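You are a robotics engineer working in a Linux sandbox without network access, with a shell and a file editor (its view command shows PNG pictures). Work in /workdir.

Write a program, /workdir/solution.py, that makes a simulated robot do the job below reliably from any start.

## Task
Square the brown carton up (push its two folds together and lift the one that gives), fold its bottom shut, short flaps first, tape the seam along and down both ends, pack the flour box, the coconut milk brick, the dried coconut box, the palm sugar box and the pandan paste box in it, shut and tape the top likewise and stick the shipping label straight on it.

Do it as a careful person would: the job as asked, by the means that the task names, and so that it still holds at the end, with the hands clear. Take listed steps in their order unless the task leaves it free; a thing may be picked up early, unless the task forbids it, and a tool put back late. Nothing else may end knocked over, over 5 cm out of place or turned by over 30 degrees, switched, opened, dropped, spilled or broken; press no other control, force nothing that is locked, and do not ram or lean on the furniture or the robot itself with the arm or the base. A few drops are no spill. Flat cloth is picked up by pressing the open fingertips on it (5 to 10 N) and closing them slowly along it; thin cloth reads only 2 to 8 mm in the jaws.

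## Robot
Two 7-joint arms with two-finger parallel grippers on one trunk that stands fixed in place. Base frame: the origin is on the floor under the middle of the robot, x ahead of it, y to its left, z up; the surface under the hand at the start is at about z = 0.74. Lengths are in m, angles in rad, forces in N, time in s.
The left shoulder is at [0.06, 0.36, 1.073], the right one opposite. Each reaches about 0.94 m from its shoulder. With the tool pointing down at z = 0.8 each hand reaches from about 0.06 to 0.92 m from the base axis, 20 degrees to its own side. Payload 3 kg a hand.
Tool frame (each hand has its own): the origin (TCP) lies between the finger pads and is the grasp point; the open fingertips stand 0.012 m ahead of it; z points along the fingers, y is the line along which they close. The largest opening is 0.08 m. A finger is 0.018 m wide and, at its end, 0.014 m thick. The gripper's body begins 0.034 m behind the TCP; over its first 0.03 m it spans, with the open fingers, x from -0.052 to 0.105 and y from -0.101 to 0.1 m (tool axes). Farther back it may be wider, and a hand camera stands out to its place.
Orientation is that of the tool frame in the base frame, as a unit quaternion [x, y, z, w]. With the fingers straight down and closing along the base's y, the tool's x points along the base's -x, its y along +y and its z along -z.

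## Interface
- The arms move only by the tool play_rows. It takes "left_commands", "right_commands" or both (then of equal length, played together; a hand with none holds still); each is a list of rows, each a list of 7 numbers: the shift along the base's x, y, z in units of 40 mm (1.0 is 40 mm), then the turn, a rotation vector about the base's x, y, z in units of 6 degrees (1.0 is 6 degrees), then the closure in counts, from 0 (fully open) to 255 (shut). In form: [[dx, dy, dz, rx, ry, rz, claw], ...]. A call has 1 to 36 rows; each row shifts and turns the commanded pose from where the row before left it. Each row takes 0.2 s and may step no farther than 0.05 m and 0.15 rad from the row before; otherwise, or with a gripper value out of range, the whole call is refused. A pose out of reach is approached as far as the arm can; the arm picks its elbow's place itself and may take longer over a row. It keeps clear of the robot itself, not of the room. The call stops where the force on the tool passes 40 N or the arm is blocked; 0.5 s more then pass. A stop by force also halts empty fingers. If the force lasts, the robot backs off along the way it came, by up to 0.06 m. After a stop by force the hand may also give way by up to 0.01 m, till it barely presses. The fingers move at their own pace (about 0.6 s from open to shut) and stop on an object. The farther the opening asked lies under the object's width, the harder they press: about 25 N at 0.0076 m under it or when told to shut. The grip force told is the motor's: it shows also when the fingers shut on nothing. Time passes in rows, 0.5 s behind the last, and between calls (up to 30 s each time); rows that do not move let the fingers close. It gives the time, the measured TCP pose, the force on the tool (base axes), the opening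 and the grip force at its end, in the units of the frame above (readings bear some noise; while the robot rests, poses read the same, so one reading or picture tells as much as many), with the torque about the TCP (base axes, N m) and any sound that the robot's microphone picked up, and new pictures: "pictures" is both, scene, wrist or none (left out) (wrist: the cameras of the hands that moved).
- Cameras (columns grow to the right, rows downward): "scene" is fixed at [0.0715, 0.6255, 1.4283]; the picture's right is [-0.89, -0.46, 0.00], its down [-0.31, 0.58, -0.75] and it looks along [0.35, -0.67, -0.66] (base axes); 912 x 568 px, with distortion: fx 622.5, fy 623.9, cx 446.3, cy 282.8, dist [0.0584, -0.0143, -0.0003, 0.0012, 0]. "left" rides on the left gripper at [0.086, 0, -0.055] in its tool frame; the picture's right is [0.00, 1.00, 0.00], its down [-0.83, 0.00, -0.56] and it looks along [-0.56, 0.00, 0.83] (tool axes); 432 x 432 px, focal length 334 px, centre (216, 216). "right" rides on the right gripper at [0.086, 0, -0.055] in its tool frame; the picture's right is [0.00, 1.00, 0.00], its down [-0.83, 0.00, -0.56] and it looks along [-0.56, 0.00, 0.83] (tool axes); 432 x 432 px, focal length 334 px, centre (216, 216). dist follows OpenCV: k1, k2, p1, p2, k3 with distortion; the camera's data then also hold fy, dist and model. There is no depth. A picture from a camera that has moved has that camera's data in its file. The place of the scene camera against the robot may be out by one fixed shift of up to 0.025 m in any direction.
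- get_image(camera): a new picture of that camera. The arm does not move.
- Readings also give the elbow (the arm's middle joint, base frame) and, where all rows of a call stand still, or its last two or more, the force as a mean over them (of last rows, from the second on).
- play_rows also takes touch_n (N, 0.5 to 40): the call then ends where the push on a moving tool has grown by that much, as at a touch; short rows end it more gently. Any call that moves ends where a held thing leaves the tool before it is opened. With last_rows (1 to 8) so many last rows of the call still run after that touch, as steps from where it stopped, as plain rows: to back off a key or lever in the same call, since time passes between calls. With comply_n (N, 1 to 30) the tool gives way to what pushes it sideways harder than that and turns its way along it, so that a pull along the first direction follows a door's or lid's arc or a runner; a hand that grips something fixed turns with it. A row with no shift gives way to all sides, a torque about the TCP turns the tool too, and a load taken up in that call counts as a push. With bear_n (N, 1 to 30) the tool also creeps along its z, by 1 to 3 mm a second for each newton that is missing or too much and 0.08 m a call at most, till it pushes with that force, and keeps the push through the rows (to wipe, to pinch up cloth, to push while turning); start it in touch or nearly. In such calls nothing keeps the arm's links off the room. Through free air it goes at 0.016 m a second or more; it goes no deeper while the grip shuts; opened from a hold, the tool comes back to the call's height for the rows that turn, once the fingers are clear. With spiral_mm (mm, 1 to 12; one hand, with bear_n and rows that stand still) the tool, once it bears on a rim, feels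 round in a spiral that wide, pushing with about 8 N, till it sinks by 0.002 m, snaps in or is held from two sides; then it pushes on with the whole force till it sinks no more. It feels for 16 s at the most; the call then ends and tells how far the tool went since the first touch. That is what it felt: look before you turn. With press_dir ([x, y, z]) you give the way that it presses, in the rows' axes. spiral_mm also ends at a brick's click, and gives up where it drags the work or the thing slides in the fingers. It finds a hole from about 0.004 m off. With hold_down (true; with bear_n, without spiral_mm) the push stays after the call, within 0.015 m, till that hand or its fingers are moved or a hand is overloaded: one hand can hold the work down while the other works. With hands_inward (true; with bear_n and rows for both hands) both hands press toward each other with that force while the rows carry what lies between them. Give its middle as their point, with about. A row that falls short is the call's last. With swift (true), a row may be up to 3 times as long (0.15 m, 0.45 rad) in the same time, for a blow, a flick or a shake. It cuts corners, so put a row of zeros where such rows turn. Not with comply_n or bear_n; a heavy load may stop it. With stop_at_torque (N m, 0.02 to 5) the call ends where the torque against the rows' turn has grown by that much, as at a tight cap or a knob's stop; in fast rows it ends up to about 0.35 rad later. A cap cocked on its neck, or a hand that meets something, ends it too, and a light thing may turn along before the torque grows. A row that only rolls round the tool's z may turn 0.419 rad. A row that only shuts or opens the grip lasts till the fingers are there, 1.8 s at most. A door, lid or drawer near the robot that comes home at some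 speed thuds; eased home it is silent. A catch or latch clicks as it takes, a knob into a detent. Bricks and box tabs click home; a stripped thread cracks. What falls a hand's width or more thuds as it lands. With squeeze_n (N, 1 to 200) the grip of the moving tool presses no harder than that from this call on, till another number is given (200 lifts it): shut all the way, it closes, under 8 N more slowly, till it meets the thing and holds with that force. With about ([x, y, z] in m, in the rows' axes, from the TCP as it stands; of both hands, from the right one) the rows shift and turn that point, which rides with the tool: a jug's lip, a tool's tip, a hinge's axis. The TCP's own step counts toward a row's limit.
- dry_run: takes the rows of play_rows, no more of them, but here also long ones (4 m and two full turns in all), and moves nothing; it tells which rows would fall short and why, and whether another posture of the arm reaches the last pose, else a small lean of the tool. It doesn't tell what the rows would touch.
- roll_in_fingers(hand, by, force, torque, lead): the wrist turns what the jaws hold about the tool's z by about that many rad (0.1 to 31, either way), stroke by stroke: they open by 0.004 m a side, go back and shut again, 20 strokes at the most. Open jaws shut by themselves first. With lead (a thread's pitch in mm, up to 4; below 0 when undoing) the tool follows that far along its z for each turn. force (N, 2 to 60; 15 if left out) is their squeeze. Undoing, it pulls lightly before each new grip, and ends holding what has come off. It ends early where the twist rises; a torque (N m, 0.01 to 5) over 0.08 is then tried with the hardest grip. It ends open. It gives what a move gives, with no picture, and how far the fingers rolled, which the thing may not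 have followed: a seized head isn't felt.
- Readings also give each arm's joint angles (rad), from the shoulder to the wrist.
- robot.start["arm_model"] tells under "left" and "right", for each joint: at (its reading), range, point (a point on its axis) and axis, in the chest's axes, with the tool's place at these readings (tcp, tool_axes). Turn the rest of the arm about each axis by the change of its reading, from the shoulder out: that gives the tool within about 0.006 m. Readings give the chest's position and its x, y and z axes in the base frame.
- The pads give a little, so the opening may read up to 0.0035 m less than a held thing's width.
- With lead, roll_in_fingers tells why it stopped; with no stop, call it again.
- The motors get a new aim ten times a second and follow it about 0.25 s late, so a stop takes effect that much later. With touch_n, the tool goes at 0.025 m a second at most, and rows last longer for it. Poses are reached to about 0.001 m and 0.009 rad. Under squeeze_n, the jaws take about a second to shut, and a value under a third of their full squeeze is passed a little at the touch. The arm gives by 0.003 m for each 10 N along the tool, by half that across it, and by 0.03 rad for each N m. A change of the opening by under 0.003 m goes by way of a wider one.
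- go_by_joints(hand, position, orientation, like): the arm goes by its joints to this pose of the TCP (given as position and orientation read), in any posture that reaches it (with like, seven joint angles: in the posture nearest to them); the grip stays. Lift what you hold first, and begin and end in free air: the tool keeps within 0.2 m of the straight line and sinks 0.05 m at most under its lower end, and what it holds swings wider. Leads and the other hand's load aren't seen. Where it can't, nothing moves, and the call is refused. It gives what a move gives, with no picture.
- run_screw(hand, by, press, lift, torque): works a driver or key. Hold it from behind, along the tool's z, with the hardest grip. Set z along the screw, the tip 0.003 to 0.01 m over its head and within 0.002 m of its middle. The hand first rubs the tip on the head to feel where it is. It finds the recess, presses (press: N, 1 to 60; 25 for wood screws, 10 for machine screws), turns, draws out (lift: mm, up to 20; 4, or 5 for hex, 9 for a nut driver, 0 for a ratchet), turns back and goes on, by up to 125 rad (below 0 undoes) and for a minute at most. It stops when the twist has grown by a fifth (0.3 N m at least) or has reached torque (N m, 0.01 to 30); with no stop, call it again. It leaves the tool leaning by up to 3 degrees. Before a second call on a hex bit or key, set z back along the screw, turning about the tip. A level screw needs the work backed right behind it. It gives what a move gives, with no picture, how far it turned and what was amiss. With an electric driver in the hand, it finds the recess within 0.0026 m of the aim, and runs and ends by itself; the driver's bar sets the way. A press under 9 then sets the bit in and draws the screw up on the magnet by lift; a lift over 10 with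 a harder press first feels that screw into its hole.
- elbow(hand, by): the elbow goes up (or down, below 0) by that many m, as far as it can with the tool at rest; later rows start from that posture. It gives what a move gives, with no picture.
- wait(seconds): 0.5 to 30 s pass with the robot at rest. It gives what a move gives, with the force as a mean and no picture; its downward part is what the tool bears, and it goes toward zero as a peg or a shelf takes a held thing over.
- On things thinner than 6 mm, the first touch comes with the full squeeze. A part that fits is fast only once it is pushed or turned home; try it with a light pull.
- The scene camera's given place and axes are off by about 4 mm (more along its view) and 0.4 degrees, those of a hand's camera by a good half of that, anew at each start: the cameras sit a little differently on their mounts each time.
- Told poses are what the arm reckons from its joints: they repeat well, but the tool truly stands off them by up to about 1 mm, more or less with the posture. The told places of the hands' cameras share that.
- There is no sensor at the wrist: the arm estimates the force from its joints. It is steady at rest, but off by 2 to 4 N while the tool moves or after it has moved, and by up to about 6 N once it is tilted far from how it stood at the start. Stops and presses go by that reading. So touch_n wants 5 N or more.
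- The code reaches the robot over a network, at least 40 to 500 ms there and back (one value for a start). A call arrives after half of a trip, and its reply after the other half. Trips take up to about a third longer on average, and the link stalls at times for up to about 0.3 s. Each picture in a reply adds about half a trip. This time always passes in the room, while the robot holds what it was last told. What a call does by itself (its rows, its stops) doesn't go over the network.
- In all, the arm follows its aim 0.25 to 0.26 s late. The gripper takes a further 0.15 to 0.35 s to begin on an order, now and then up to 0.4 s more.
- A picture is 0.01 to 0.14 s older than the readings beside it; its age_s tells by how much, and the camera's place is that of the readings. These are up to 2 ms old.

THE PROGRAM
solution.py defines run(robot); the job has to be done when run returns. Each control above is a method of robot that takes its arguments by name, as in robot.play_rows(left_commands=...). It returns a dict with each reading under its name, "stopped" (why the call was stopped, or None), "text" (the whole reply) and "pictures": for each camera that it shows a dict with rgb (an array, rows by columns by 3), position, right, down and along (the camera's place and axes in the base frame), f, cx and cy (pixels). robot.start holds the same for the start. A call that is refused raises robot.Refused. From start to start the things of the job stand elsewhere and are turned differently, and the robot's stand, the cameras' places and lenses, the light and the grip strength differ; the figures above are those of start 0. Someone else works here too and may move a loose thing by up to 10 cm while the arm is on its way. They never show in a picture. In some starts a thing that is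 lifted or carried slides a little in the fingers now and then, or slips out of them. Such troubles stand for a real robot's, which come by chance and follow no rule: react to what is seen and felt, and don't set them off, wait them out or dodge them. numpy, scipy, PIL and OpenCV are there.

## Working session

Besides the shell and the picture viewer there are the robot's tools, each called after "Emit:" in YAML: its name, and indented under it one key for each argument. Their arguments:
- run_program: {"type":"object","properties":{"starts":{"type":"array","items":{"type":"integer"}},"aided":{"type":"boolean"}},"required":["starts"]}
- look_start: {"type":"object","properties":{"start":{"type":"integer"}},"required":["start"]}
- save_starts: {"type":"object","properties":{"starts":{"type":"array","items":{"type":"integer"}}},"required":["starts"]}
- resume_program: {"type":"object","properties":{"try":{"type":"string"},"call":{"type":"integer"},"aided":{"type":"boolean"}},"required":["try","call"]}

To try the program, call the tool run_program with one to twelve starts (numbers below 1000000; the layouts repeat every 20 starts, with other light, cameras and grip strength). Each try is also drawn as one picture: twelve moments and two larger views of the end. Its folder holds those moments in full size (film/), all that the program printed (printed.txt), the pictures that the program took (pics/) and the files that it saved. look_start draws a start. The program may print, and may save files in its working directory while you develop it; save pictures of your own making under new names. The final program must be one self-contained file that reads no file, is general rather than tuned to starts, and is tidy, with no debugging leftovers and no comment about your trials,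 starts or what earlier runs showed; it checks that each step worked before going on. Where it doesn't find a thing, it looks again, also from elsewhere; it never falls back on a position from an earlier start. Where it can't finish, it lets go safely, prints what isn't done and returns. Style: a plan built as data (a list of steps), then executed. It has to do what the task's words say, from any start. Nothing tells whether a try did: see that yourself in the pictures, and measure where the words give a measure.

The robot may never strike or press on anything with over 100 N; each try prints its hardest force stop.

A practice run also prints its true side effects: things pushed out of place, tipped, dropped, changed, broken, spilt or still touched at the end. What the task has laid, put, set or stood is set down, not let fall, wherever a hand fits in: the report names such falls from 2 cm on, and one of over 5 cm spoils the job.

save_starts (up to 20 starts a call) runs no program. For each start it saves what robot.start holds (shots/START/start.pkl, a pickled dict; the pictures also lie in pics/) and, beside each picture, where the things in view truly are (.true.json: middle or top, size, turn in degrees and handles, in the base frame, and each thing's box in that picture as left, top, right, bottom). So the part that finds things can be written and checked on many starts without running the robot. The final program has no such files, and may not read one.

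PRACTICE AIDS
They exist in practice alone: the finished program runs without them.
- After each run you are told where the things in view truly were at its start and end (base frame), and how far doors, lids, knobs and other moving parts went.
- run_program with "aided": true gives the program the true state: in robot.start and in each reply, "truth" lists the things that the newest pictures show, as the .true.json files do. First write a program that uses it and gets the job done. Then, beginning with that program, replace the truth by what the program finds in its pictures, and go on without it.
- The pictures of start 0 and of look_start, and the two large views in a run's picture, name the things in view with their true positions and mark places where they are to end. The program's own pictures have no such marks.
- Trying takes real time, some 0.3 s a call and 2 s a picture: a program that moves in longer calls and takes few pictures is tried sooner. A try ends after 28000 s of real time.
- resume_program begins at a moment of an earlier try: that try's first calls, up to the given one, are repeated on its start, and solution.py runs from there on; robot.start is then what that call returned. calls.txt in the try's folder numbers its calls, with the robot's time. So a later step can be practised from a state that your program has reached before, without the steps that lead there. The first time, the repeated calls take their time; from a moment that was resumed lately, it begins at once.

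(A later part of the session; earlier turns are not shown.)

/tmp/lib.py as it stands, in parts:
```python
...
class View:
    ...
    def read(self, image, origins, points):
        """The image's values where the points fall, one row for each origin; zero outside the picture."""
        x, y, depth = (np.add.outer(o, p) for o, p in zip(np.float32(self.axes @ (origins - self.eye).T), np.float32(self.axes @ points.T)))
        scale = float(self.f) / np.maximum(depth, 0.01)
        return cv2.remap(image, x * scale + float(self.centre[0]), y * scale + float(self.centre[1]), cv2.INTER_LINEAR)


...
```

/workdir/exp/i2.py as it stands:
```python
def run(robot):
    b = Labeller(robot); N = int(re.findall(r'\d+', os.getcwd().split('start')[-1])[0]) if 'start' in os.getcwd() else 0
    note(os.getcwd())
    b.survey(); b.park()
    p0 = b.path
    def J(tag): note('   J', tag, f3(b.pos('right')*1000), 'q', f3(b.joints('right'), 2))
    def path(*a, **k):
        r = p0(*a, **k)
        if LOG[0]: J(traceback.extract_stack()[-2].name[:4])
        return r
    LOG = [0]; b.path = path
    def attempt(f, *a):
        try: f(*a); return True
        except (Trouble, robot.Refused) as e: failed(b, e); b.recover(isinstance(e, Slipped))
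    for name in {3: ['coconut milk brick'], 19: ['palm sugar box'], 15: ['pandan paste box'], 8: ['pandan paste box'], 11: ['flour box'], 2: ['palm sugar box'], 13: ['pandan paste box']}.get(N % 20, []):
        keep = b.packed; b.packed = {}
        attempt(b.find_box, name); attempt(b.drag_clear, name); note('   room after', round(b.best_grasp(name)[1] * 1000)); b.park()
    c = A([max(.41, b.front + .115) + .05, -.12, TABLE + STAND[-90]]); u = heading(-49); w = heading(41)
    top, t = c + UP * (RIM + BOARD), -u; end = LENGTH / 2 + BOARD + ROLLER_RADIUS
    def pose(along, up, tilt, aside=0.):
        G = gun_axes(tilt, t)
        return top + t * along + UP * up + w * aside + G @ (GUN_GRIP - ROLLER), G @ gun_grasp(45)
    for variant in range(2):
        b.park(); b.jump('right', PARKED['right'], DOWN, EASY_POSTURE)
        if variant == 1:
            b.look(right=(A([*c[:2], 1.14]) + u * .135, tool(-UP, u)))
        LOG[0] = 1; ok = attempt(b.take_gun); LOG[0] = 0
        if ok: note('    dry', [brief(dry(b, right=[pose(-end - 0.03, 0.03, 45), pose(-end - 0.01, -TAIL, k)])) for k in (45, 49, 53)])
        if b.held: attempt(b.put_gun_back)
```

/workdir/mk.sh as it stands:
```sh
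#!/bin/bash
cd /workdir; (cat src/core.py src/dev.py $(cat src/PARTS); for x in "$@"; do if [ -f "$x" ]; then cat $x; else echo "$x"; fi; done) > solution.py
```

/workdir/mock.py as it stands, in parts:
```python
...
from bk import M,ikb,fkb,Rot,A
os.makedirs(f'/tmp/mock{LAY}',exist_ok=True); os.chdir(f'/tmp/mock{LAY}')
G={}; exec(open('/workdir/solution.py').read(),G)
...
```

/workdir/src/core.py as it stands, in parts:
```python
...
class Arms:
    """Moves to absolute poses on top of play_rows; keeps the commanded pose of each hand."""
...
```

Emit:
run_program:
  starts: [3,19,15,11,1,8]
  aided: true

```text
start 3: the program crashed; ended at 22 s after 9 calls; force stops 0; side effects: none; picture: runs/074_start3/film.png
truly, at the start (base frame, m): brown carton middle [0.433, -0.05, 0.742], turned -90.0 degrees; flour box middle [0.314, 0.239, 0.76], turned -96.0 degrees; brown carton inside top [0.388, -0.05, 0.828], turned -90.0 degrees; coconut milk brick middle [0.622, 0.135, 0.758], turned 12.0 degrees; dried coconut box middle [0.621, -0.005, 0.759], turned -92.0 degrees; palm sugar box middle [0.613, -0.292, 0.757], turned 107.0 degrees; pandan paste box middle [0.458, 0.262, 0.757], turned -138.0 degrees; shipping label middle [0.553, 0.24, 0.815], turned -90.0 degrees; carton leaflet middle [0.782, -0.135, 0.873], turned -90.0 degrees; brown carton back top flap middle [0.527, -0.22, 0.752], turned to 0.0 degrees (shut 90.0, open 0.0); label feeder middle [0.579, 0.24, 0.777], turned -90.0 degrees; brown carton back wall middle [0.433, -0.22, 0.752], turned to 178.0 degrees (shut 90.0, open 0.0); brown carton front top flap middle [0.527, -0.05, 0.742], turned to 0.0 degrees (shut 90.0, open 0.0); wooden pusher middle [0.453, 0.375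, 0.781], turned -90.0 degrees; brown carton left top flap middle [0.523, -0.015, 0.749], turned to 0.0 degrees (shut 90.0, open 0.0); red tape gun middle [0.462, -0.476, 0.769], turned 10.0 degrees
truly, at the end (base frame, m): brown carton middle [0.433, -0.05, 0.742], turned -90.0 degrees; flour box middle [0.314, 0.239, 0.76], turned -96.0 degrees; brown carton inside top [0.388, -0.05, 0.828], turned -90.0 degrees; coconut milk brick middle [0.622, 0.135, 0.758], turned 12.0 degrees; dried coconut box middle [0.621, -0.005, 0.759], turned -92.0 degrees; palm sugar box middle [0.613, -0.292, 0.757], turned 107.0 degrees; pandan paste box middle [0.458, 0.262, 0.757], turned -138.0 degrees; shipping label middle [0.553, 0.24, 0.815], turned -90.0 degrees; label feeder middle [0.579, 0.24, 0.777], turned -90.0 degrees; brown carton left top flap middle [0.523, -0.015, 0.749], turned to 0.0 degrees (shut 90.0, open 0.0); brown carton front top flap middle [0.527, -0.05, 0.742], turned to 0.0 degrees (shut 90.0, open 0.0); brown carton left wall middle [0.433, -0.015, 0.749], turned to 2.0 degrees (shut 90.0, open 0.0); red tape gun middle [0.462, -0.476, 0.769], turned 10.0 degrees; wooden pusher middle [0.453, 0.375, 0.781], turned -90.0 degrees; carton leaflet middle [0.782, -0.135, 0.873], turned -90.0 degrees; brown carton left bottom flap middle [0.343, -0.015, 0.749], turned to 0.0 degrees (shut 90.0, open 0.0)
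truly, parts that move: brown carton back top flap turns from 90 (shut) to 0 (open) degrees: 0 at the start, 0 to 0 on the way, 0 at the end; brown carton back wall turns from 90 (shut) to 0 (open) degrees: 178 at the start, 178 to 178 on the way, 178 at the end; brown carton front top flap turns from 90 (shut) to 0 (open) degrees: 0 at the start, 0 to 0 on the way, 0 at the end; brown carton left top flap turns from 90 (shut) to 0 (open) degrees: 0 at the start, 0 to 0 on the way, 0 at the end; brown carton back bottom flap turns from 90 (shut) to 0 (open) degrees: 0 at the start, 0 to 0 on the way, 0 at the end; brown carton left wall turns from 90 (shut) to 0 (open) degrees: 2 at the start, 2 to 2 on the way, 2 at the end; brown carton front bottom flap turns from 90 (shut) to 0 (open) degrees: 0 at the start, 0 to 0 on the way, 0 at the end; brown carton left bottom flap turns from 90 (shut) to 0 (open) degrees: 0 at the start, 0 to 0 on the way, 0 at the end
Traceback (most recent call last):
  File "solution.py", line 1799, in run
    attempt(b.find_box, name); attempt(b.drag_clear, name); note('   room after', round(b.best_grasp(name)[1] * 1000)); b.park()
    ~~~~~~~^^^^^^^^^^^^^^^^^^
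  File "solution.py", line 1795, in attempt
    try: f(*a); return True
         ~^^^^
  File "solution.py", line 1376, in find_box
    return self.find(name, close_view)
           ~~~~~~~~~^^^^^^^^^^^^^^^^^^
  File "solution.py", line 767, in find
    views = self.look(**{h: pose})
  File "solution.py", line 717, in look
    return [self.view(h) for h in poses]
            ~~~~~~~~~^^^
  File "solution.py", line 712, in view
    snap(self, h, view)  #dev
    ~~~~^^^^^^^^^^^^^^^
  File "solution.py", line 270, in snap
    pickle.dump(dict(p, truth=b.last.get('truth'), state=state(b), step=STEP[0], hands={k: (b.pos(k), b.rot(k), b.width(k)) for k in HANDS}), open(f's{_snaps[0]:03d}_{STEP[0]:02d}{h[0]}.pkl', 'wb'))
    ~~~~~~~~~~~^^^^^^^^^^^^^^^^^^^^^^^^^^^^^^^^^^^^^^^^^^^^^^^^^^^^^^^^^^^^^^^^^^^^^^^^^^^^^^^^^^^^^^^^^^^^^^^^^^^^^^^^^^^^^^^^^^^^^^^^^^^^^^^^^^^^^^^^^^^^^^^^^^^^^^^^^^^^^^^^^^^^^^^^^^^^^^^^^^^^^^^
AttributeError: Can't get local object 'run.<locals>.path'

start 19: the program crashed; ended at 23 s after 9 calls; force stops 0; side effects: none; picture: runs/074_start19/film.png
truly, at the start (base frame, m): brown carton middle [0.428, -0.069, 0.742], turned -78.0 degrees; flour box middle [0.382, 0.12, 0.76], turned 167.0 degrees; brown carton inside top [0.384, -0.078, 0.828], turned -78.0 degrees; coconut milk brick middle [0.344, 0.301, 0.758], turned -98.0 degrees; dried coconut box middle [0.618, 0.044, 0.759], turned 98.0 degrees; palm sugar box middle [0.639, -0.223, 0.757], turned 92.0 degrees; pandan paste box middle [0.47, 0.244, 0.757], turned 116.0 degrees; shipping label middle [0.575, 0.264, 0.815], turned -104.0 degrees; label feeder middle [0.6, 0.257, 0.777], turned -104.0 degrees; wooden pusher middle [0.453, 0.375, 0.781], turned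 -90.0 degrees; brown carton back top flap middle [0.555, -0.215, 0.752], turned to 0.0 degrees (shut 90.0, open 0.0); carton leaflet middle [0.779, -0.113, 0.873], turned -90.0 degrees; brown carton back wall middle [0.464, -0.235, 0.752], turned to 178.0 degrees (shut 90.0, open 0.0); red tape gun middle [0.494, -0.42, 0.769], turned 9.0 degrees; crank handle middle [0.34, 0.426, 0.753], turned 0.0 degrees; grater frame middle [0.523, 0.61, 0.812], turned -90.0 degrees
truly, at the end (base frame, m): brown carton middle [0.428, -0.069, 0.742], turned -78.0 degrees; flour box middle [0.382, 0.12, 0.76], turned 167.0 degrees; brown carton inside top [0.384, -0.078, 0.828], turned -78.0 degrees; coconut milk brick middle [0.344, 0.301, 0.758], turned -98.0 degrees; dried coconut box middle [0.618, 0.044, 0.759], turned 98.0 degrees; palm sugar box middle [0.639, -0.223, 0.757], turned 92.0 degrees; pandan paste box middle [0.47, 0.244, 0.757], turned 116.0 degrees; shipping label middle [0.575, 0.264, 0.815], turned -104.0 degrees; carton leaflet middle [0.779, -0.113, 0.873], turned -90.0 degrees; brown carton back top flap middle [0.555, -0.215, 0.752], turned to 0.0 degrees (shut 90.0, open 0.0); brown carton back wall middle [0.464, -0.235, 0.752], turned to 178.0 degrees (shut 90.0, open 0.0); brown carton front top flap middle [0.519, -0.049, 0.742], turned to 0.0 degrees (shut 90.0, open 0.0); red tape gun middle [0.494, -0.42, 0.769], turned 9.0 degrees; brown carton left top flap middle [0.508, -0.016, 0.749], turned to 0.0 degrees (shut 90.0, open 0.0); wooden pusher middle [0.453, 0.375, 0.781], turned -90.0 degrees; brown carton back bottom flap middle [0.372, -0.255, 0.752], turned to 0.0 degrees (shut 90.0, open 0.0)
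truly, parts that move: brown carton back top flap turns from 90 (shut) to 0 (open) degrees: 0 at the start, 0 to 0 on the way, 0 at the end; brown carton back wall turns from 90 (shut) to 0 (open) degrees: 178 at the start, 178 to 178 on the way, 178 at the end; brown carton left wall turns from 90 (shut) to 0 (open) degrees: 2 at the start, 2 to 2 on the way, 2 at the end; brown carton left bottom flap turns from 90 (shut) to 0 (open) degrees: 0 at the start, 0 to 0 on the way, 0 at the end; brown carton front bottom flap turns from 90 (shut) to 0 (open) degrees: 0 at the start, 0 to 0 on the way, 0 at the end; brown carton back bottom flap turns from 90 (shut) to 0 (open) degrees: 0 at the start, 0 to 0 on the way, 0 at the end; brown carton left top flap turns from 90 (shut) to 0 (open) degrees: 0 at the start, 0 to 0 on the way, 0 at the end; brown carton front top flap turns from 90 (shut) to 0 (open) degrees: 0 at the start, 0 to 0 on the way, 0 at the end
Traceback (most recent call last):
  File "solution.py", line 1799, in run
    attempt(b.find_box, name); attempt(b.drag_clear, name); note('   room after', round(b.best_grasp(name)[1] * 1000)); b.park()
    ~~~~~~~^^^^^^^^^^^^^^^^^^
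  File "solution.py", line 1795, in attempt
    try: f(*a); return True
         ~^^^^
  File "solution.py", line 1376, in find_box
    return self.find(name, close_view)
           ~~~~~~~~~^^^^^^^^^^^^^^^^^^
  File "solution.py", line 767, in find
    views = self.look(**{h: pose})
  File "solution.py", line 717, in look
    return [self.view(h) for h in poses]
            ~~~~~~~~~^^^
  File "solution.py", line 712, in view
    snap(self, h, view)  #dev
    ~~~~^^^^^^^^^^^^^^^
  File "solution.py", line 270, in snap
    pickle.dump(dict(p, truth=b.last.get('truth'), state=state(b), step=STEP[0], hands={k: (b.pos(k), b.rot(k), b.width(k)) for k in HANDS}), open(f's{_snaps[0]:03d}_{STEP[0]:02d}{h[0]}.pkl', 'wb'))
    ~~~~~~~~~~~^^^^^^^^^^^^^^^^^^^^^^^^^^^^^^^^^^^^^^^^^^^^^^^^^^^^^^^^^^^^^^^^^^^^^^^^^^^^^^^^^^^^^^^^^^^^^^^^^^^^^^^^^^^^^^^^^^^^^^^^^^^^^^^^^^^^^^^^^^^^^^^^^^^^^^^^^^^^^^^^^^^^^^^^^^^^^^^^^^^^^^^
AttributeError: Can't get local object 'run.<locals>.path'

start 15: the program crashed; ended at 22 s after 9 calls; force stops 0; side effects: none; picture: runs/074_start15/film.png
truly, at the start (base frame, m): brown carton middle [0.422, 0.001, 0.742], turned -88.0 degrees; flour box middle [0.41, 0.194, 0.76], turned -149.0 degrees; brown carton inside top [0.378, -0.001, 0.828], turned -88.0 degrees; coconut milk brick middle [0.4, 0.323, 0.758], turned -96.0 degrees; dried coconut box middle [0.61, 0.089, 0.759], turned -82.0 degrees; palm sugar box middle [0.668, -0.136, 0.757], turned -88.0 degrees; pandan paste box middle [0.599, 0.252, 0.757], turned 89.0 degrees; shipping label middle [0.688, 0.222, 0.815], turned -88.0 degrees; brown carton back top flap middle [0.522, -0.166, 0.752], turned to 0.0 degrees (shut 90.0, open 0.0); wooden pusher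 middle [0.503, 0.425, 0.781], turned -90.0 degrees; brown carton right top flap middle [0.519, -0.201, 0.745], turned to -0.0 degrees (shut 90.0, open 0.0); carton leaflet middle [0.822, -0.096, 0.873], turned -91.0 degrees; brown carton front top flap middle [0.516, 0.004, 0.742], turned to 0.0 degrees (shut 90.0, open 0.0); brown carton back wall middle [0.428, -0.169, 0.752], turned to 178.0 degrees (shut 90.0, open 0.0); brown carton left top flap middle [0.511, 0.039, 0.749], turned to 0.0 degrees (shut 90.0, open 0.0); brown carton right wall middle [0.429, -0.204, 0.745], turned to 2.0 degrees (shut 90.0, open 0.0)
truly, at the end (base frame, m): brown carton middle [0.422, 0.001, 0.742], turned -88.0 degrees; flour box middle [0.41, 0.194, 0.76], turned -149.0 degrees; brown carton inside top [0.378, -0.001, 0.828], turned -88.0 degrees; coconut milk brick middle [0.4, 0.323, 0.758], turned -96.0 degrees; dried coconut box middle [0.61, 0.089, 0.759], turned -82.0 degrees; palm sugar box middle [0.668, -0.136, 0.757], turned -88.0 degrees; pandan paste box middle [0.599, 0.252, 0.757], turned 89.0 degrees; shipping label middle [0.688, 0.222, 0.815], turned -88.0 degrees; label feeder middle [0.714, 0.223, 0.777], turned -88.0 degrees; wooden pusher middle [0.503, 0.425, 0.781], turned -90.0 degrees; red tape gun middle [0.488, -0.379, 0.769], turned 11.0 degrees; brown carton left top flap middle [0.511, 0.039, 0.749], turned to 0.0 degrees (shut 90.0, open 0.0); brown carton front top flap middle [0.516, 0.004, 0.742], turned to 0.0 degrees (shut 90.0, open 0.0); crank handle middle [0.391, 0.476, 0.753], turned 0.0 degrees; brown carton left wall middle [0.421, 0.036, 0.749], turned to 2.0 degrees (shut 90.0, open 0.0); brown carton right wall middle [0.429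, -0.204, 0.745], turned to 2.0 degrees (shut 90.0, open 0.0)
truly, parts that move: brown carton back top flap turns from 90 (shut) to 0 (open) degrees: 0 at the start, 0 to 0 on the way, 0 at the end; brown carton right top flap turns from 90 (shut) to 0 (open) degrees: -0 at the start, -0 to -0 on the way, -0 at the end; brown carton front top flap turns from 90 (shut) to 0 (open) degrees: 0 at the start, 0 to 0 on the way, 0 at the end; brown carton back wall turns from 90 (shut) to 0 (open) degrees: 178 at the start, 178 to 178 on the way, 178 at the end; brown carton left top flap turns from 90 (shut) to 0 (open) degrees: 0 at the start, 0 to 0 on the way, 0 at the end; brown carton right wall turns from 90 (shut) to 0 (open) degrees: 2 at the start, 2 to 2 on the way, 2 at the end; brown carton back bottom flap turns from 90 (shut) to 0 (open) degrees: 0 at the start, 0 to 0 on the way, 0 at the end; brown carton left wall turns from 90 (shut) to 0 (open) degrees: 2 at the start, 2 to 2 on the way, 2 at the end
Traceback (most recent call last):
  File "solution.py", line 1799, in run
    attempt(b.find_box, name); attempt(b.drag_clear, name); note('   room after', round(b.best_grasp(name)[1] * 1000)); b.park()
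    ~~~~~~~^^^^^^^^^^^^^^^^^^
  File "solution.py", line 1795, in attempt
    try: f(*a); return True
         ~^^^^
  File "solution.py", line 1376, in find_box
    return self.find(name, close_view)
           ~~~~~~~~~^^^^^^^^^^^^^^^^^^
  File "solution.py", line 767, in find
    views = self.look(**{h: pose})
  File "solution.py", line 717, in look
    return [self.view(h) for h in poses]
            ~~~~~~~~~^^^
  File "solution.py", line 712, in view
    snap(self, h, view)  #dev
    ~~~~^^^^^^^^^^^^^^^
  File "solution.py", line 270, in snap
    pickle.dump(dict(p, truth=b.last.get('truth'), state=state(b), step=STEP[0], hands={k: (b.pos(k), b.rot(k), b.width(k)) for k in HANDS}), open(f's{_snaps[0]:03d}_{STEP[0]:02d}{h[0]}.pkl', 'wb'))
    ~~~~~~~~~~~^^^^^^^^^^^^^^^^^^^^^^^^^^^^^^^^^^^^^^^^^^^^^^^^^^^^^^^^^^^^^^^^^^^^^^^^^^^^^^^^^^^^^^^^^^^^^^^^^^^^^^^^^^^^^^^^^^^^^^^^^^^^^^^^^^^^^^^^^^^^^^^^^^^^^^^^^^^^^^^^^^^^^^^^^^^^^^^^^^^^^^^
AttributeError: Can't get local object 'run.<locals>.path'

start 11: the program crashed; ended at 22 s after 9 calls; force stops 0; side effects: none; picture: runs/074_start11/film.png
truly, at the start (base frame, m): flour box middle [0.471, 0.083, 0.76], turned 179.0 degrees; brown carton inside top [0.409, -0.099, 0.828], turned -82.0 degrees; coconut milk brick middle [0.412, 0.171, 0.758], turned -177.0 degrees; dried coconut box middle [0.667, -0.128, 0.759], turned 86.0 degrees; palm sugar box middle [0.673, -0.342, 0.757], turned -172.0 degrees; pandan paste box middle [0.545, 0.182, 0.757], turned -120.0 degrees; shipping label middle [0.694, 0.182, 0.815], turned -116.0 degrees; label feeder middle [0.717, 0.17, 0.777], turned -116.0 degrees; wooden pusher middle [0.503, 0.325, 0.781], turned -90.0 degrees; brown carton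 back wall middle [0.477, -0.261, 0.752], turned to 178.0 degrees (shut 90.0, open 0.0); brown carton back top flap middle [0.57, -0.248, 0.752], turned to 0.0 degrees (shut 90.0, open 0.0); brown carton right wall middle [0.482, -0.296, 0.745], turned to 2.0 degrees (shut 90.0, open 0.0); brown carton right top flap middle [0.571, -0.283, 0.745], turned to -0.0 degrees (shut 90.0, open 0.0); brown carton back bottom flap middle [0.384, -0.274, 0.752], turned to 0.0 degrees (shut 90.0, open 0.0); brown carton right bottom flap middle [0.393, -0.308, 0.745], turned to -0.0 degrees (shut 90.0, open 0.0); brown carton front top flap middle [0.546, -0.08, 0.742], turned to 0.0 degrees (shut 90.0, open 0.0)
truly, at the end (base frame, m): brown carton middle [0.453, -0.093, 0.742], turned -82.0 degrees; flour box middle [0.471, 0.083, 0.76], turned 179.0 degrees; coconut milk brick middle [0.412, 0.171, 0.758], turned -177.0 degrees; dried coconut box middle [0.667, -0.128, 0.759], turned 86.0 degrees; palm sugar box middle [0.673, -0.342, 0.757], turned -172.0 degrees; pandan paste box middle [0.545, 0.182, 0.757], turned -120.0 degrees; shipping label middle [0.694, 0.182, 0.815], turned -116.0 degrees; brown carton left wall middle [0.448, -0.058, 0.749], turned to 2.0 degrees (shut 90.0, open 0.0); brown carton left top flap middle [0.537, -0.045, 0.749], turned to 0.0 degrees (shut 90.0, open 0.0); brown carton left bottom flap middle [0.359, -0.071, 0.749], turned to 0.0 degrees (shut 90.0, open 0.0); brown carton front top flap middle [0.546, -0.08, 0.742], turned to 0.0 degrees (shut 90.0, open 0.0); brown carton front bottom flap middle [0.36, -0.106, 0.742], turned to 0.0 degrees (shut 90.0, open 0.0); red tape gun middle [0.49, -0.513, 0.769], turned 7.0 degrees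; label feeder middle [0.717, 0.17, 0.777], turned -116.0 degrees; brown carton right bottom flap middle [0.393, -0.308, 0.745], turned to -0.0 degrees (shut 90.0, open 0.0); brown carton back bottom flap middle [0.384, -0.274, 0.752], turned to 0.0 degrees (shut 90.0, open 0.0)
truly, parts that move: brown carton back wall turns from 90 (shut) to 0 (open) degrees: 178 at the start, 178 to 178 on the way, 178 at the end; brown carton back top flap turns from 90 (shut) to 0 (open) degrees: 0 at the start, 0 to 0 on the way, 0 at the end; brown carton right wall turns from 90 (shut) to 0 (open) degrees: 2 at the start, 2 to 2 on the way, 2 at the end; brown carton right top flap turns from 90 (shut) to 0 (open) degrees: -0 at the start, -0 to -0 on the way, -0 at the end; brown carton back bottom flap turns from 90 (shut) to 0 (open) degrees: 0 at the start, 0 to 0 on the way, 0 at the end; brown carton right bottom flap turns from 90 (shut) to 0 (open) degrees: -0 at the start, -0 to -0 on the way, -0 at the end; brown carton front top flap turns from 90 (shut) to 0 (open) degrees: 0 at the start, 0 to 0 on the way, 0 at the end; brown carton left bottom flap turns from 90 (shut) to 0 (open) degrees: 0 at the start, 0 to 0 on the way, 0 at the end
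Traceback (most recent call last):
  File "solution.py", line 1799, in run
    attempt(b.find_box, name); attempt(b.drag_clear, name); note('   room after', round(b.best_grasp(name)[1] * 1000)); b.park()
    ~~~~~~~^^^^^^^^^^^^^^^^^^
  File "solution.py", line 1795, in attempt
    try: f(*a); return True
         ~^^^^
  File "solution.py", line 1376, in find_box
    return self.find(name, close_view)
           ~~~~~~~~~^^^^^^^^^^^^^^^^^^
  File "solution.py", line 767, in find
    views = self.look(**{h: pose})
  File "solution.py", line 717, in look
    return [self.view(h) for h in poses]
            ~~~~~~~~~^^^
  File "solution.py", line 712, in view
    snap(self, h, view)  #dev
    ~~~~^^^^^^^^^^^^^^^
  File "solution.py", line 270, in snap
    pickle.dump(dict(p, truth=b.last.get('truth'), state=state(b), step=STEP[0], hands={k: (b.pos(k), b.rot(k), b.width(k)) for k in HANDS}), open(f's{_snaps[0]:03d}_{STEP[0]:02d}{h[0]}.pkl', 'wb'))
    ~~~~~~~~~~~^^^^^^^^^^^^^^^^^^^^^^^^^^^^^^^^^^^^^^^^^^^^^^^^^^^^^^^^^^^^^^^^^^^^^^^^^^^^^^^^^^^^^^^^^^^^^^^^^^^^^^^^^^^^^^^^^^^^^^^^^^^^^^^^^^^^^^^^^^^^^^^^^^^^^^^^^^^^^^^^^^^^^^^^^^^^^^^^^^^^^^^
AttributeError: Can't get local object 'run.<locals>.path'

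start 1: the program crashed; ended at 26 s after 11 calls; force stops 0; side effects: none; picture: runs/074_start1/film.png
truly, at the start (base frame, m): brown carton middle [0.393, -0.028, 0.742], turned -77.0 degrees; flour box middle [0.439, 0.188, 0.76], turned 25.0 degrees; brown carton inside top [0.349, -0.037, 0.828], turned -77.0 degrees; coconut milk brick middle [0.408, 0.327, 0.758], turned -126.0 degrees; dried coconut box middle [0.617, -0.024, 0.759], turned -64.0 degrees; palm sugar box middle [0.624, -0.247, 0.757], turned 1.0 degrees; pandan paste box middle [0.576, 0.156, 0.757], turned 167.0 degrees; shipping label middle [0.62, 0.295, 0.815], turned -74.0 degrees; label feeder middle [0.645, 0.302, 0.777], turned -74.0 degrees; brown carton back wall middle [0.431, -0.193, 0.752], turned to 178.0 degrees (shut 90.0, open 0.0); brown carton back top flap middle [0.522, -0.172, 0.752], turned to 0.0 degrees (shut 90.0, open 0.0); brown carton back bottom flap middle [0.339, -0.214, 0.752], turned to 0.0 degrees (shut 90.0, open 0.0); red tape gun middle [0.457, -0.384, 0.769], turned 11.0 degrees; wooden pusher middle [0.453, 0.425, 0.781], turned -90.0 degrees; brown carton front top flap middle [0.484, -0.007, 0.742], turned to 0.0 degrees (shut 90.0, open 0.0); brown carton left top flap middle [0.473, 0.027, 0.749], turned to 0.0 degrees (shut 90.0, open 0.0)
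truly, at the end (base frame, m): brown carton middle [0.393, -0.028, 0.742], turned -77.0 degrees; flour box middle [0.439, 0.188, 0.76], turned 25.0 degrees; brown carton inside top [0.349, -0.037, 0.828], turned -77.0 degrees; coconut milk brick middle [0.408, 0.327, 0.758], turned -126.0 degrees; dried coconut box middle [0.617, -0.024, 0.759], turned -64.0 degrees; palm sugar box middle [0.624, -0.247, 0.757], turned 1.0 degrees; pandan paste box middle [0.576, 0.156, 0.757], turned 167.0 degrees; shipping label middle [0.62, 0.295, 0.815], turned -74.0 degrees; red tape gun middle [0.457, -0.384, 0.769], turned 11.0 degrees; brown carton right bottom flap middle [0.351, -0.247, 0.745], turned to -0.0 degrees (shut 90.0, open 0.0); brown carton right wall middle [0.438, -0.228, 0.745], turned to 2.0 degrees (shut 90.0, open 0.0); brown carton back bottom flap middle [0.339, -0.214, 0.752], turned to 0.0 degrees (shut 90.0, open 0.0); brown carton back wall middle [0.431, -0.193, 0.752], turned to 178.0 degrees (shut 90.0, open 0.0); brown carton right top flap middle [0.526, -0.207, 0.745], turned to -0.0 degrees (shut 90.0, open 0.0); red checked napkin middle [0.455, -0.664, 0.763], its own corners [[0.455, -0.569, 0.741], [0.555, -0.627, 0.741], [0.485, -0.714, 0.744], [0.365, -0.648, 0.741]], 19% lying open; brown carton back top flap middle [0.522, -0.172, 0.752], turned to 0.0 degrees (shut 90.0, open 0.0)
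truly, parts that move: brown carton back wall turns from 90 (shut) to 0 (open) degrees: 178 at the start, 178 to 178 on the way, 178 at the end; brown carton back top flap turns from 90 (shut) to 0 (open) degrees: 0 at the start, 0 to 0 on the way, 0 at the end; brown carton back bottom flap turns from 90 (shut) to 0 (open) degrees: 0 at the start, 0 to 0 on the way, 0 at the end; brown carton front top flap turns from 90 (shut) to 0 (open) degrees: 0 at the start, 0 to 0 on the way, 0 at the end; brown carton left top flap turns from 90 (shut) to 0 (open) degrees: 0 at the start, 0 to 0 on the way, 0 at the end; brown carton left wall turns from 90 (shut) to 0 (open) degrees: 2 at the start, 2 to 2 on the way, 2 at the end; brown carton left bottom flap turns from 90 (shut) to 0 (open) degrees: 0 at the start, 0 to 0 on the way, 0 at the end; brown carton right wall turns from 90 (shut) to 0 (open) degrees: 2 at the start, 2 to 2 on the way, 2 at the end
Traceback (most recent call last):
  File "solution.py", line 1809, in run
    LOG[0] = 1; ok = attempt(b.take_gun); LOG[0] = 0
                     ~~~~~~~^^^^^^^^^^^^
  File "solution.py", line 1795, in attempt
    try: f(*a); return True
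         ~^^^^
  File "solution.py", line 1139, in take_gun
    place = self.find('gun', close_view)
  File "solution.py", line 767, in find
    views = self.look(**{h: pose})
  File "solution.py", line 717, in look
    return [self.view(h) for h in poses]
            ~~~~~~~~~^^^
  File "solution.py", line 712, in view
    snap(self, h, view)  #dev
    ~~~~^^^^^^^^^^^^^^^
  File "solution.py", line 270, in snap
    pickle.dump(dict(p, truth=b.last.get('truth'), state=state(b), step=STEP[0], hands={k: (b.pos(k), b.rot(k), b.width(k)) for k in HANDS}), open(f's{_snaps[0]:03d}_{STEP[0]:02d}{h[0]}.pkl', 'wb'))
    ~~~~~~~~~~~^^^^^^^^^^^^^^^^^^^^^^^^^^^^^^^^^^^^^^^^^^^^^^^^^^^^^^^^^^^^^^^^^^^^^^^^^^^^^^^^^^^^^^^^^^^^^^^^^^^^^^^^^^^^^^^^^^^^^^^^^^^^^^^^^^^^^^^^^^^^^^^^^^^^^^^^^^^^^^^^^^^^^^^^^^^^^^^^^^^^^^^
AttributeError: Can't get local object 'run.<locals>.path'

start 8: the program crashed; ended at 24 s after 9 calls; force stops 0; side effects: none; picture: runs/074_start8/film.png
truly, at the start (base frame, m): brown carton middle [0.583, -0.1, 0.742], turned -90.0 degrees; flour box middle [0.577, 0.158, 0.76], turned 115.0 degrees; brown carton inside top [0.538, -0.1, 0.828], turned -90.0 degrees; coconut milk brick middle [0.461, 0.242, 0.758], turned 30.0 degrees; dried coconut box middle [0.771, -0.055, 0.759], turned -92.0 degrees; palm sugar box middle [0.771, -0.295, 0.757], turned -87.0 degrees; pandan paste box middle [0.711, 0.087, 0.757], turned -15.0 degrees; shipping label middle [0.703, 0.19, 0.815], turned -90.0 degrees; brown carton back bottom flap middle [0.489, -0.27, 0.752], turned to 0.0 degrees (shut 90.0, open 0.0); brown carton right bottom flap middle [0.493, -0.305, 0.745], turned to -0.0 degrees (shut 90.0, open 0.0); brown carton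 back wall middle [0.583, -0.27, 0.752], turned to 178.0 degrees (shut 90.0, open 0.0); label feeder middle [0.729, 0.19, 0.777], turned -90.0 degrees; wooden pusher middle [0.603, 0.325, 0.781], turned -90.0 degrees; brown carton right wall middle [0.583, -0.305, 0.745], turned to 2.0 degrees (shut 90.0, open 0.0); brown carton back top flap middle [0.677, -0.27, 0.752], turned to 0.0 degrees (shut 90.0, open 0.0); brown carton right top flap middle [0.673, -0.305, 0.745], turned to -0.0 degrees (shut 90.0, open 0.0)
truly, at the end (base frame, m): brown carton middle [0.583, -0.1, 0.742], turned -90.0 degrees; flour box middle [0.577, 0.158, 0.76], turned 115.0 degrees; coconut milk brick middle [0.461, 0.242, 0.758], turned 30.0 degrees; dried coconut box middle [0.771, -0.055, 0.759], turned -92.0 degrees; palm sugar box middle [0.771, -0.295, 0.757], turned -87.0 degrees; pandan paste box middle [0.711, 0.087, 0.757], turned -15.0 degrees; shipping label middle [0.703, 0.19, 0.815], turned -90.0 degrees; label feeder middle [0.729, 0.19, 0.777], turned -90.0 degrees; brown carton left top flap middle [0.673, -0.065, 0.749], turned to 0.0 degrees (shut 90.0, open 0.0); brown carton left wall middle [0.583, -0.065, 0.749], turned to 2.0 degrees (shut 90.0, open 0.0); brown carton front top flap middle [0.677, -0.1, 0.742], turned to 0.0 degrees (shut 90.0, open 0.0); wooden pusher middle [0.603, 0.325, 0.781], turned -90.0 degrees; brown carton left bottom flap middle [0.493, -0.065, 0.749], turned to 0.0 degrees (shut 90.0, open 0.0); brown carton front bottom flap middle [0.489, -0.1, 0.742], turned to 0.0 degrees (shut 90.0, open 0.0); brown carton right bottom flap middle [0.493, -0.305, 0.745], turned to -0.0 degrees (shut 90.0, open 0.0); brown carton back bottom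 flap middle [0.489, -0.27, 0.752], turned to 0.0 degrees (shut 90.0, open 0.0)
truly, parts that move: brown carton back bottom flap turns from 90 (shut) to 0 (open) degrees: 0 at the start, 0 to 0 on the way, 0 at the end; brown carton right bottom flap turns from 90 (shut) to 0 (open) degrees: -0 at the start, -0 to -0 on the way, -0 at the end; brown carton back wall turns from 90 (shut) to 0 (open) degrees: 178 at the start, 178 to 178 on the way, 178 at the end; brown carton right wall turns from 90 (shut) to 0 (open) degrees: 2 at the start, 2 to 2 on the way, 2 at the end; brown carton back top flap turns from 90 (shut) to 0 (open) degrees: 0 at the start, 0 to 0 on the way, 0 at the end; brown carton right top flap turns from 90 (shut) to 0 (open) degrees: -0 at the start, -0 to -0 on the way, -0 at the end; brown carton left bottom flap turns from 90 (shut) to 0 (open) degrees: 0 at the start, 0 to 0 on the way, 0 at the end; brown carton front bottom flap turns from 90 (shut) to 0 (open) degrees: 0 at the start, 0 to 0 on the way, 0 at the end
Traceback (most recent call last):
  File "solution.py", line 1799, in run
    attempt(b.find_box, name); attempt(b.drag_clear, name); note('   room after', round(b.best_grasp(name)[1] * 1000)); b.park()
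    ~~~~~~~^^^^^^^^^^^^^^^^^^
  File "solution.py", line 1795, in attempt
    try: f(*a); return True
         ~^^^^
  File "solution.py", line 1376, in find_box
    return self.find(name, close_view)
           ~~~~~~~~~^^^^^^^^^^^^^^^^^^
  File "solution.py", line 767, in find
    views = self.look(**{h: pose})
  File "solution.py", line 717, in look
    return [self.view(h) for h in poses]
            ~~~~~~~~~^^^
  File "solution.py", line 712, in view
    snap(self, h, view)  #dev
    ~~~~^^^^^^^^^^^^^^^
  File "solution.py", line 270, in snap
    pickle.dump(dict(p, truth=b.last.get('truth'), state=state(b), step=STEP[0], hands={k: (b.pos(k), b.rot(k), b.width(k)) for k in HANDS}), open(f's{_snaps[0]:03d}_{STEP[0]:02d}{h[0]}.pkl', 'wb'))
    ~~~~~~~~~~~^^^^^^^^^^^^^^^^^^^^^^^^^^^^^^^^^^^^^^^^^^^^^^^^^^^^^^^^^^^^^^^^^^^^^^^^^^^^^^^^^^^^^^^^^^^^^^^^^^^^^^^^^^^^^^^^^^^^^^^^^^^^^^^^^^^^^^^^^^^^^^^^^^^^^^^^^^^^^^^^^^^^^^^^^^^^^^^^^^^^^^^
AttributeError: Can't get local object 'run.<locals>.path'
```

```bash
cd /workdir; for d in $(ls -dv runs/074*); do echo == $d; sed -n '/^   label/,$p' $d/log.txt | grep -v "STOPPED.*as was asked\|gun down\|gun gripped" | tail -n +2 | cut -c1-130; tail -3 $d/printed.txt | grep Error; done
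```

```text
== runs/074_start1
   J trav 415 -408 921 q -0.06 -0.30 -0.08 2.84 -0.04 0.60 -0.29
AttributeError: Can't get local object 'run.<locals>.path'
== runs/074_start3
AttributeError: Can't get local object 'run.<locals>.path'
== runs/074_start8
AttributeError: Can't get local object 'run.<locals>.path'
== runs/074_start11
AttributeError: Can't get local object 'run.<locals>.path'
== runs/074_start15
AttributeError: Can't get local object 'run.<locals>.path'
== runs/074_start19
AttributeError: Can't get local object 'run.<locals>.path'
```

```bash
cd /workdir; python3 - <<'EOF'
s=open('exp/i2.py').read()
s=s.replace("p0 = b.path","p0 = Arms.path").replace("b.path = path","Arms.path = path")
open('exp/i2.py','w').write(s)
EOF
./mk.sh "LIMIT[:]=[200,600]" exp/i2.py; sed -i 's#/tmp/mock{LAY}#/tmp/mock_start{LAY}#g' mock.py; for L in 3 19; do (echo "LAY=$L"; cat mock.py) | python3 - 2>&1 | tail -3; grep "drag\|room after\|TROUBLE\|dry" /tmp/mock_start$L/log.txt | cut -c1-150; done
```

```text
   drag left -22 -20 (15, 0, 0) -3 9 10
  [dragged] #14 |L 600 115 779 F 0 12 0 w0 rip rip rip snap
   room after 11
    dry [' ok', ' ok', ' ok']
    dry [' ok', ' ok', ' ok']
   drag right -30 -1 (15, 0, 0) -2 12 10
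  [dragged] #14 |R 609 -224 777 F 0 -12 0 w0 rip rip rip snap
   room after 16
    dry [' ok', ' ok', ' ok']
    dry [' ok', ' ok', ' ok']
```

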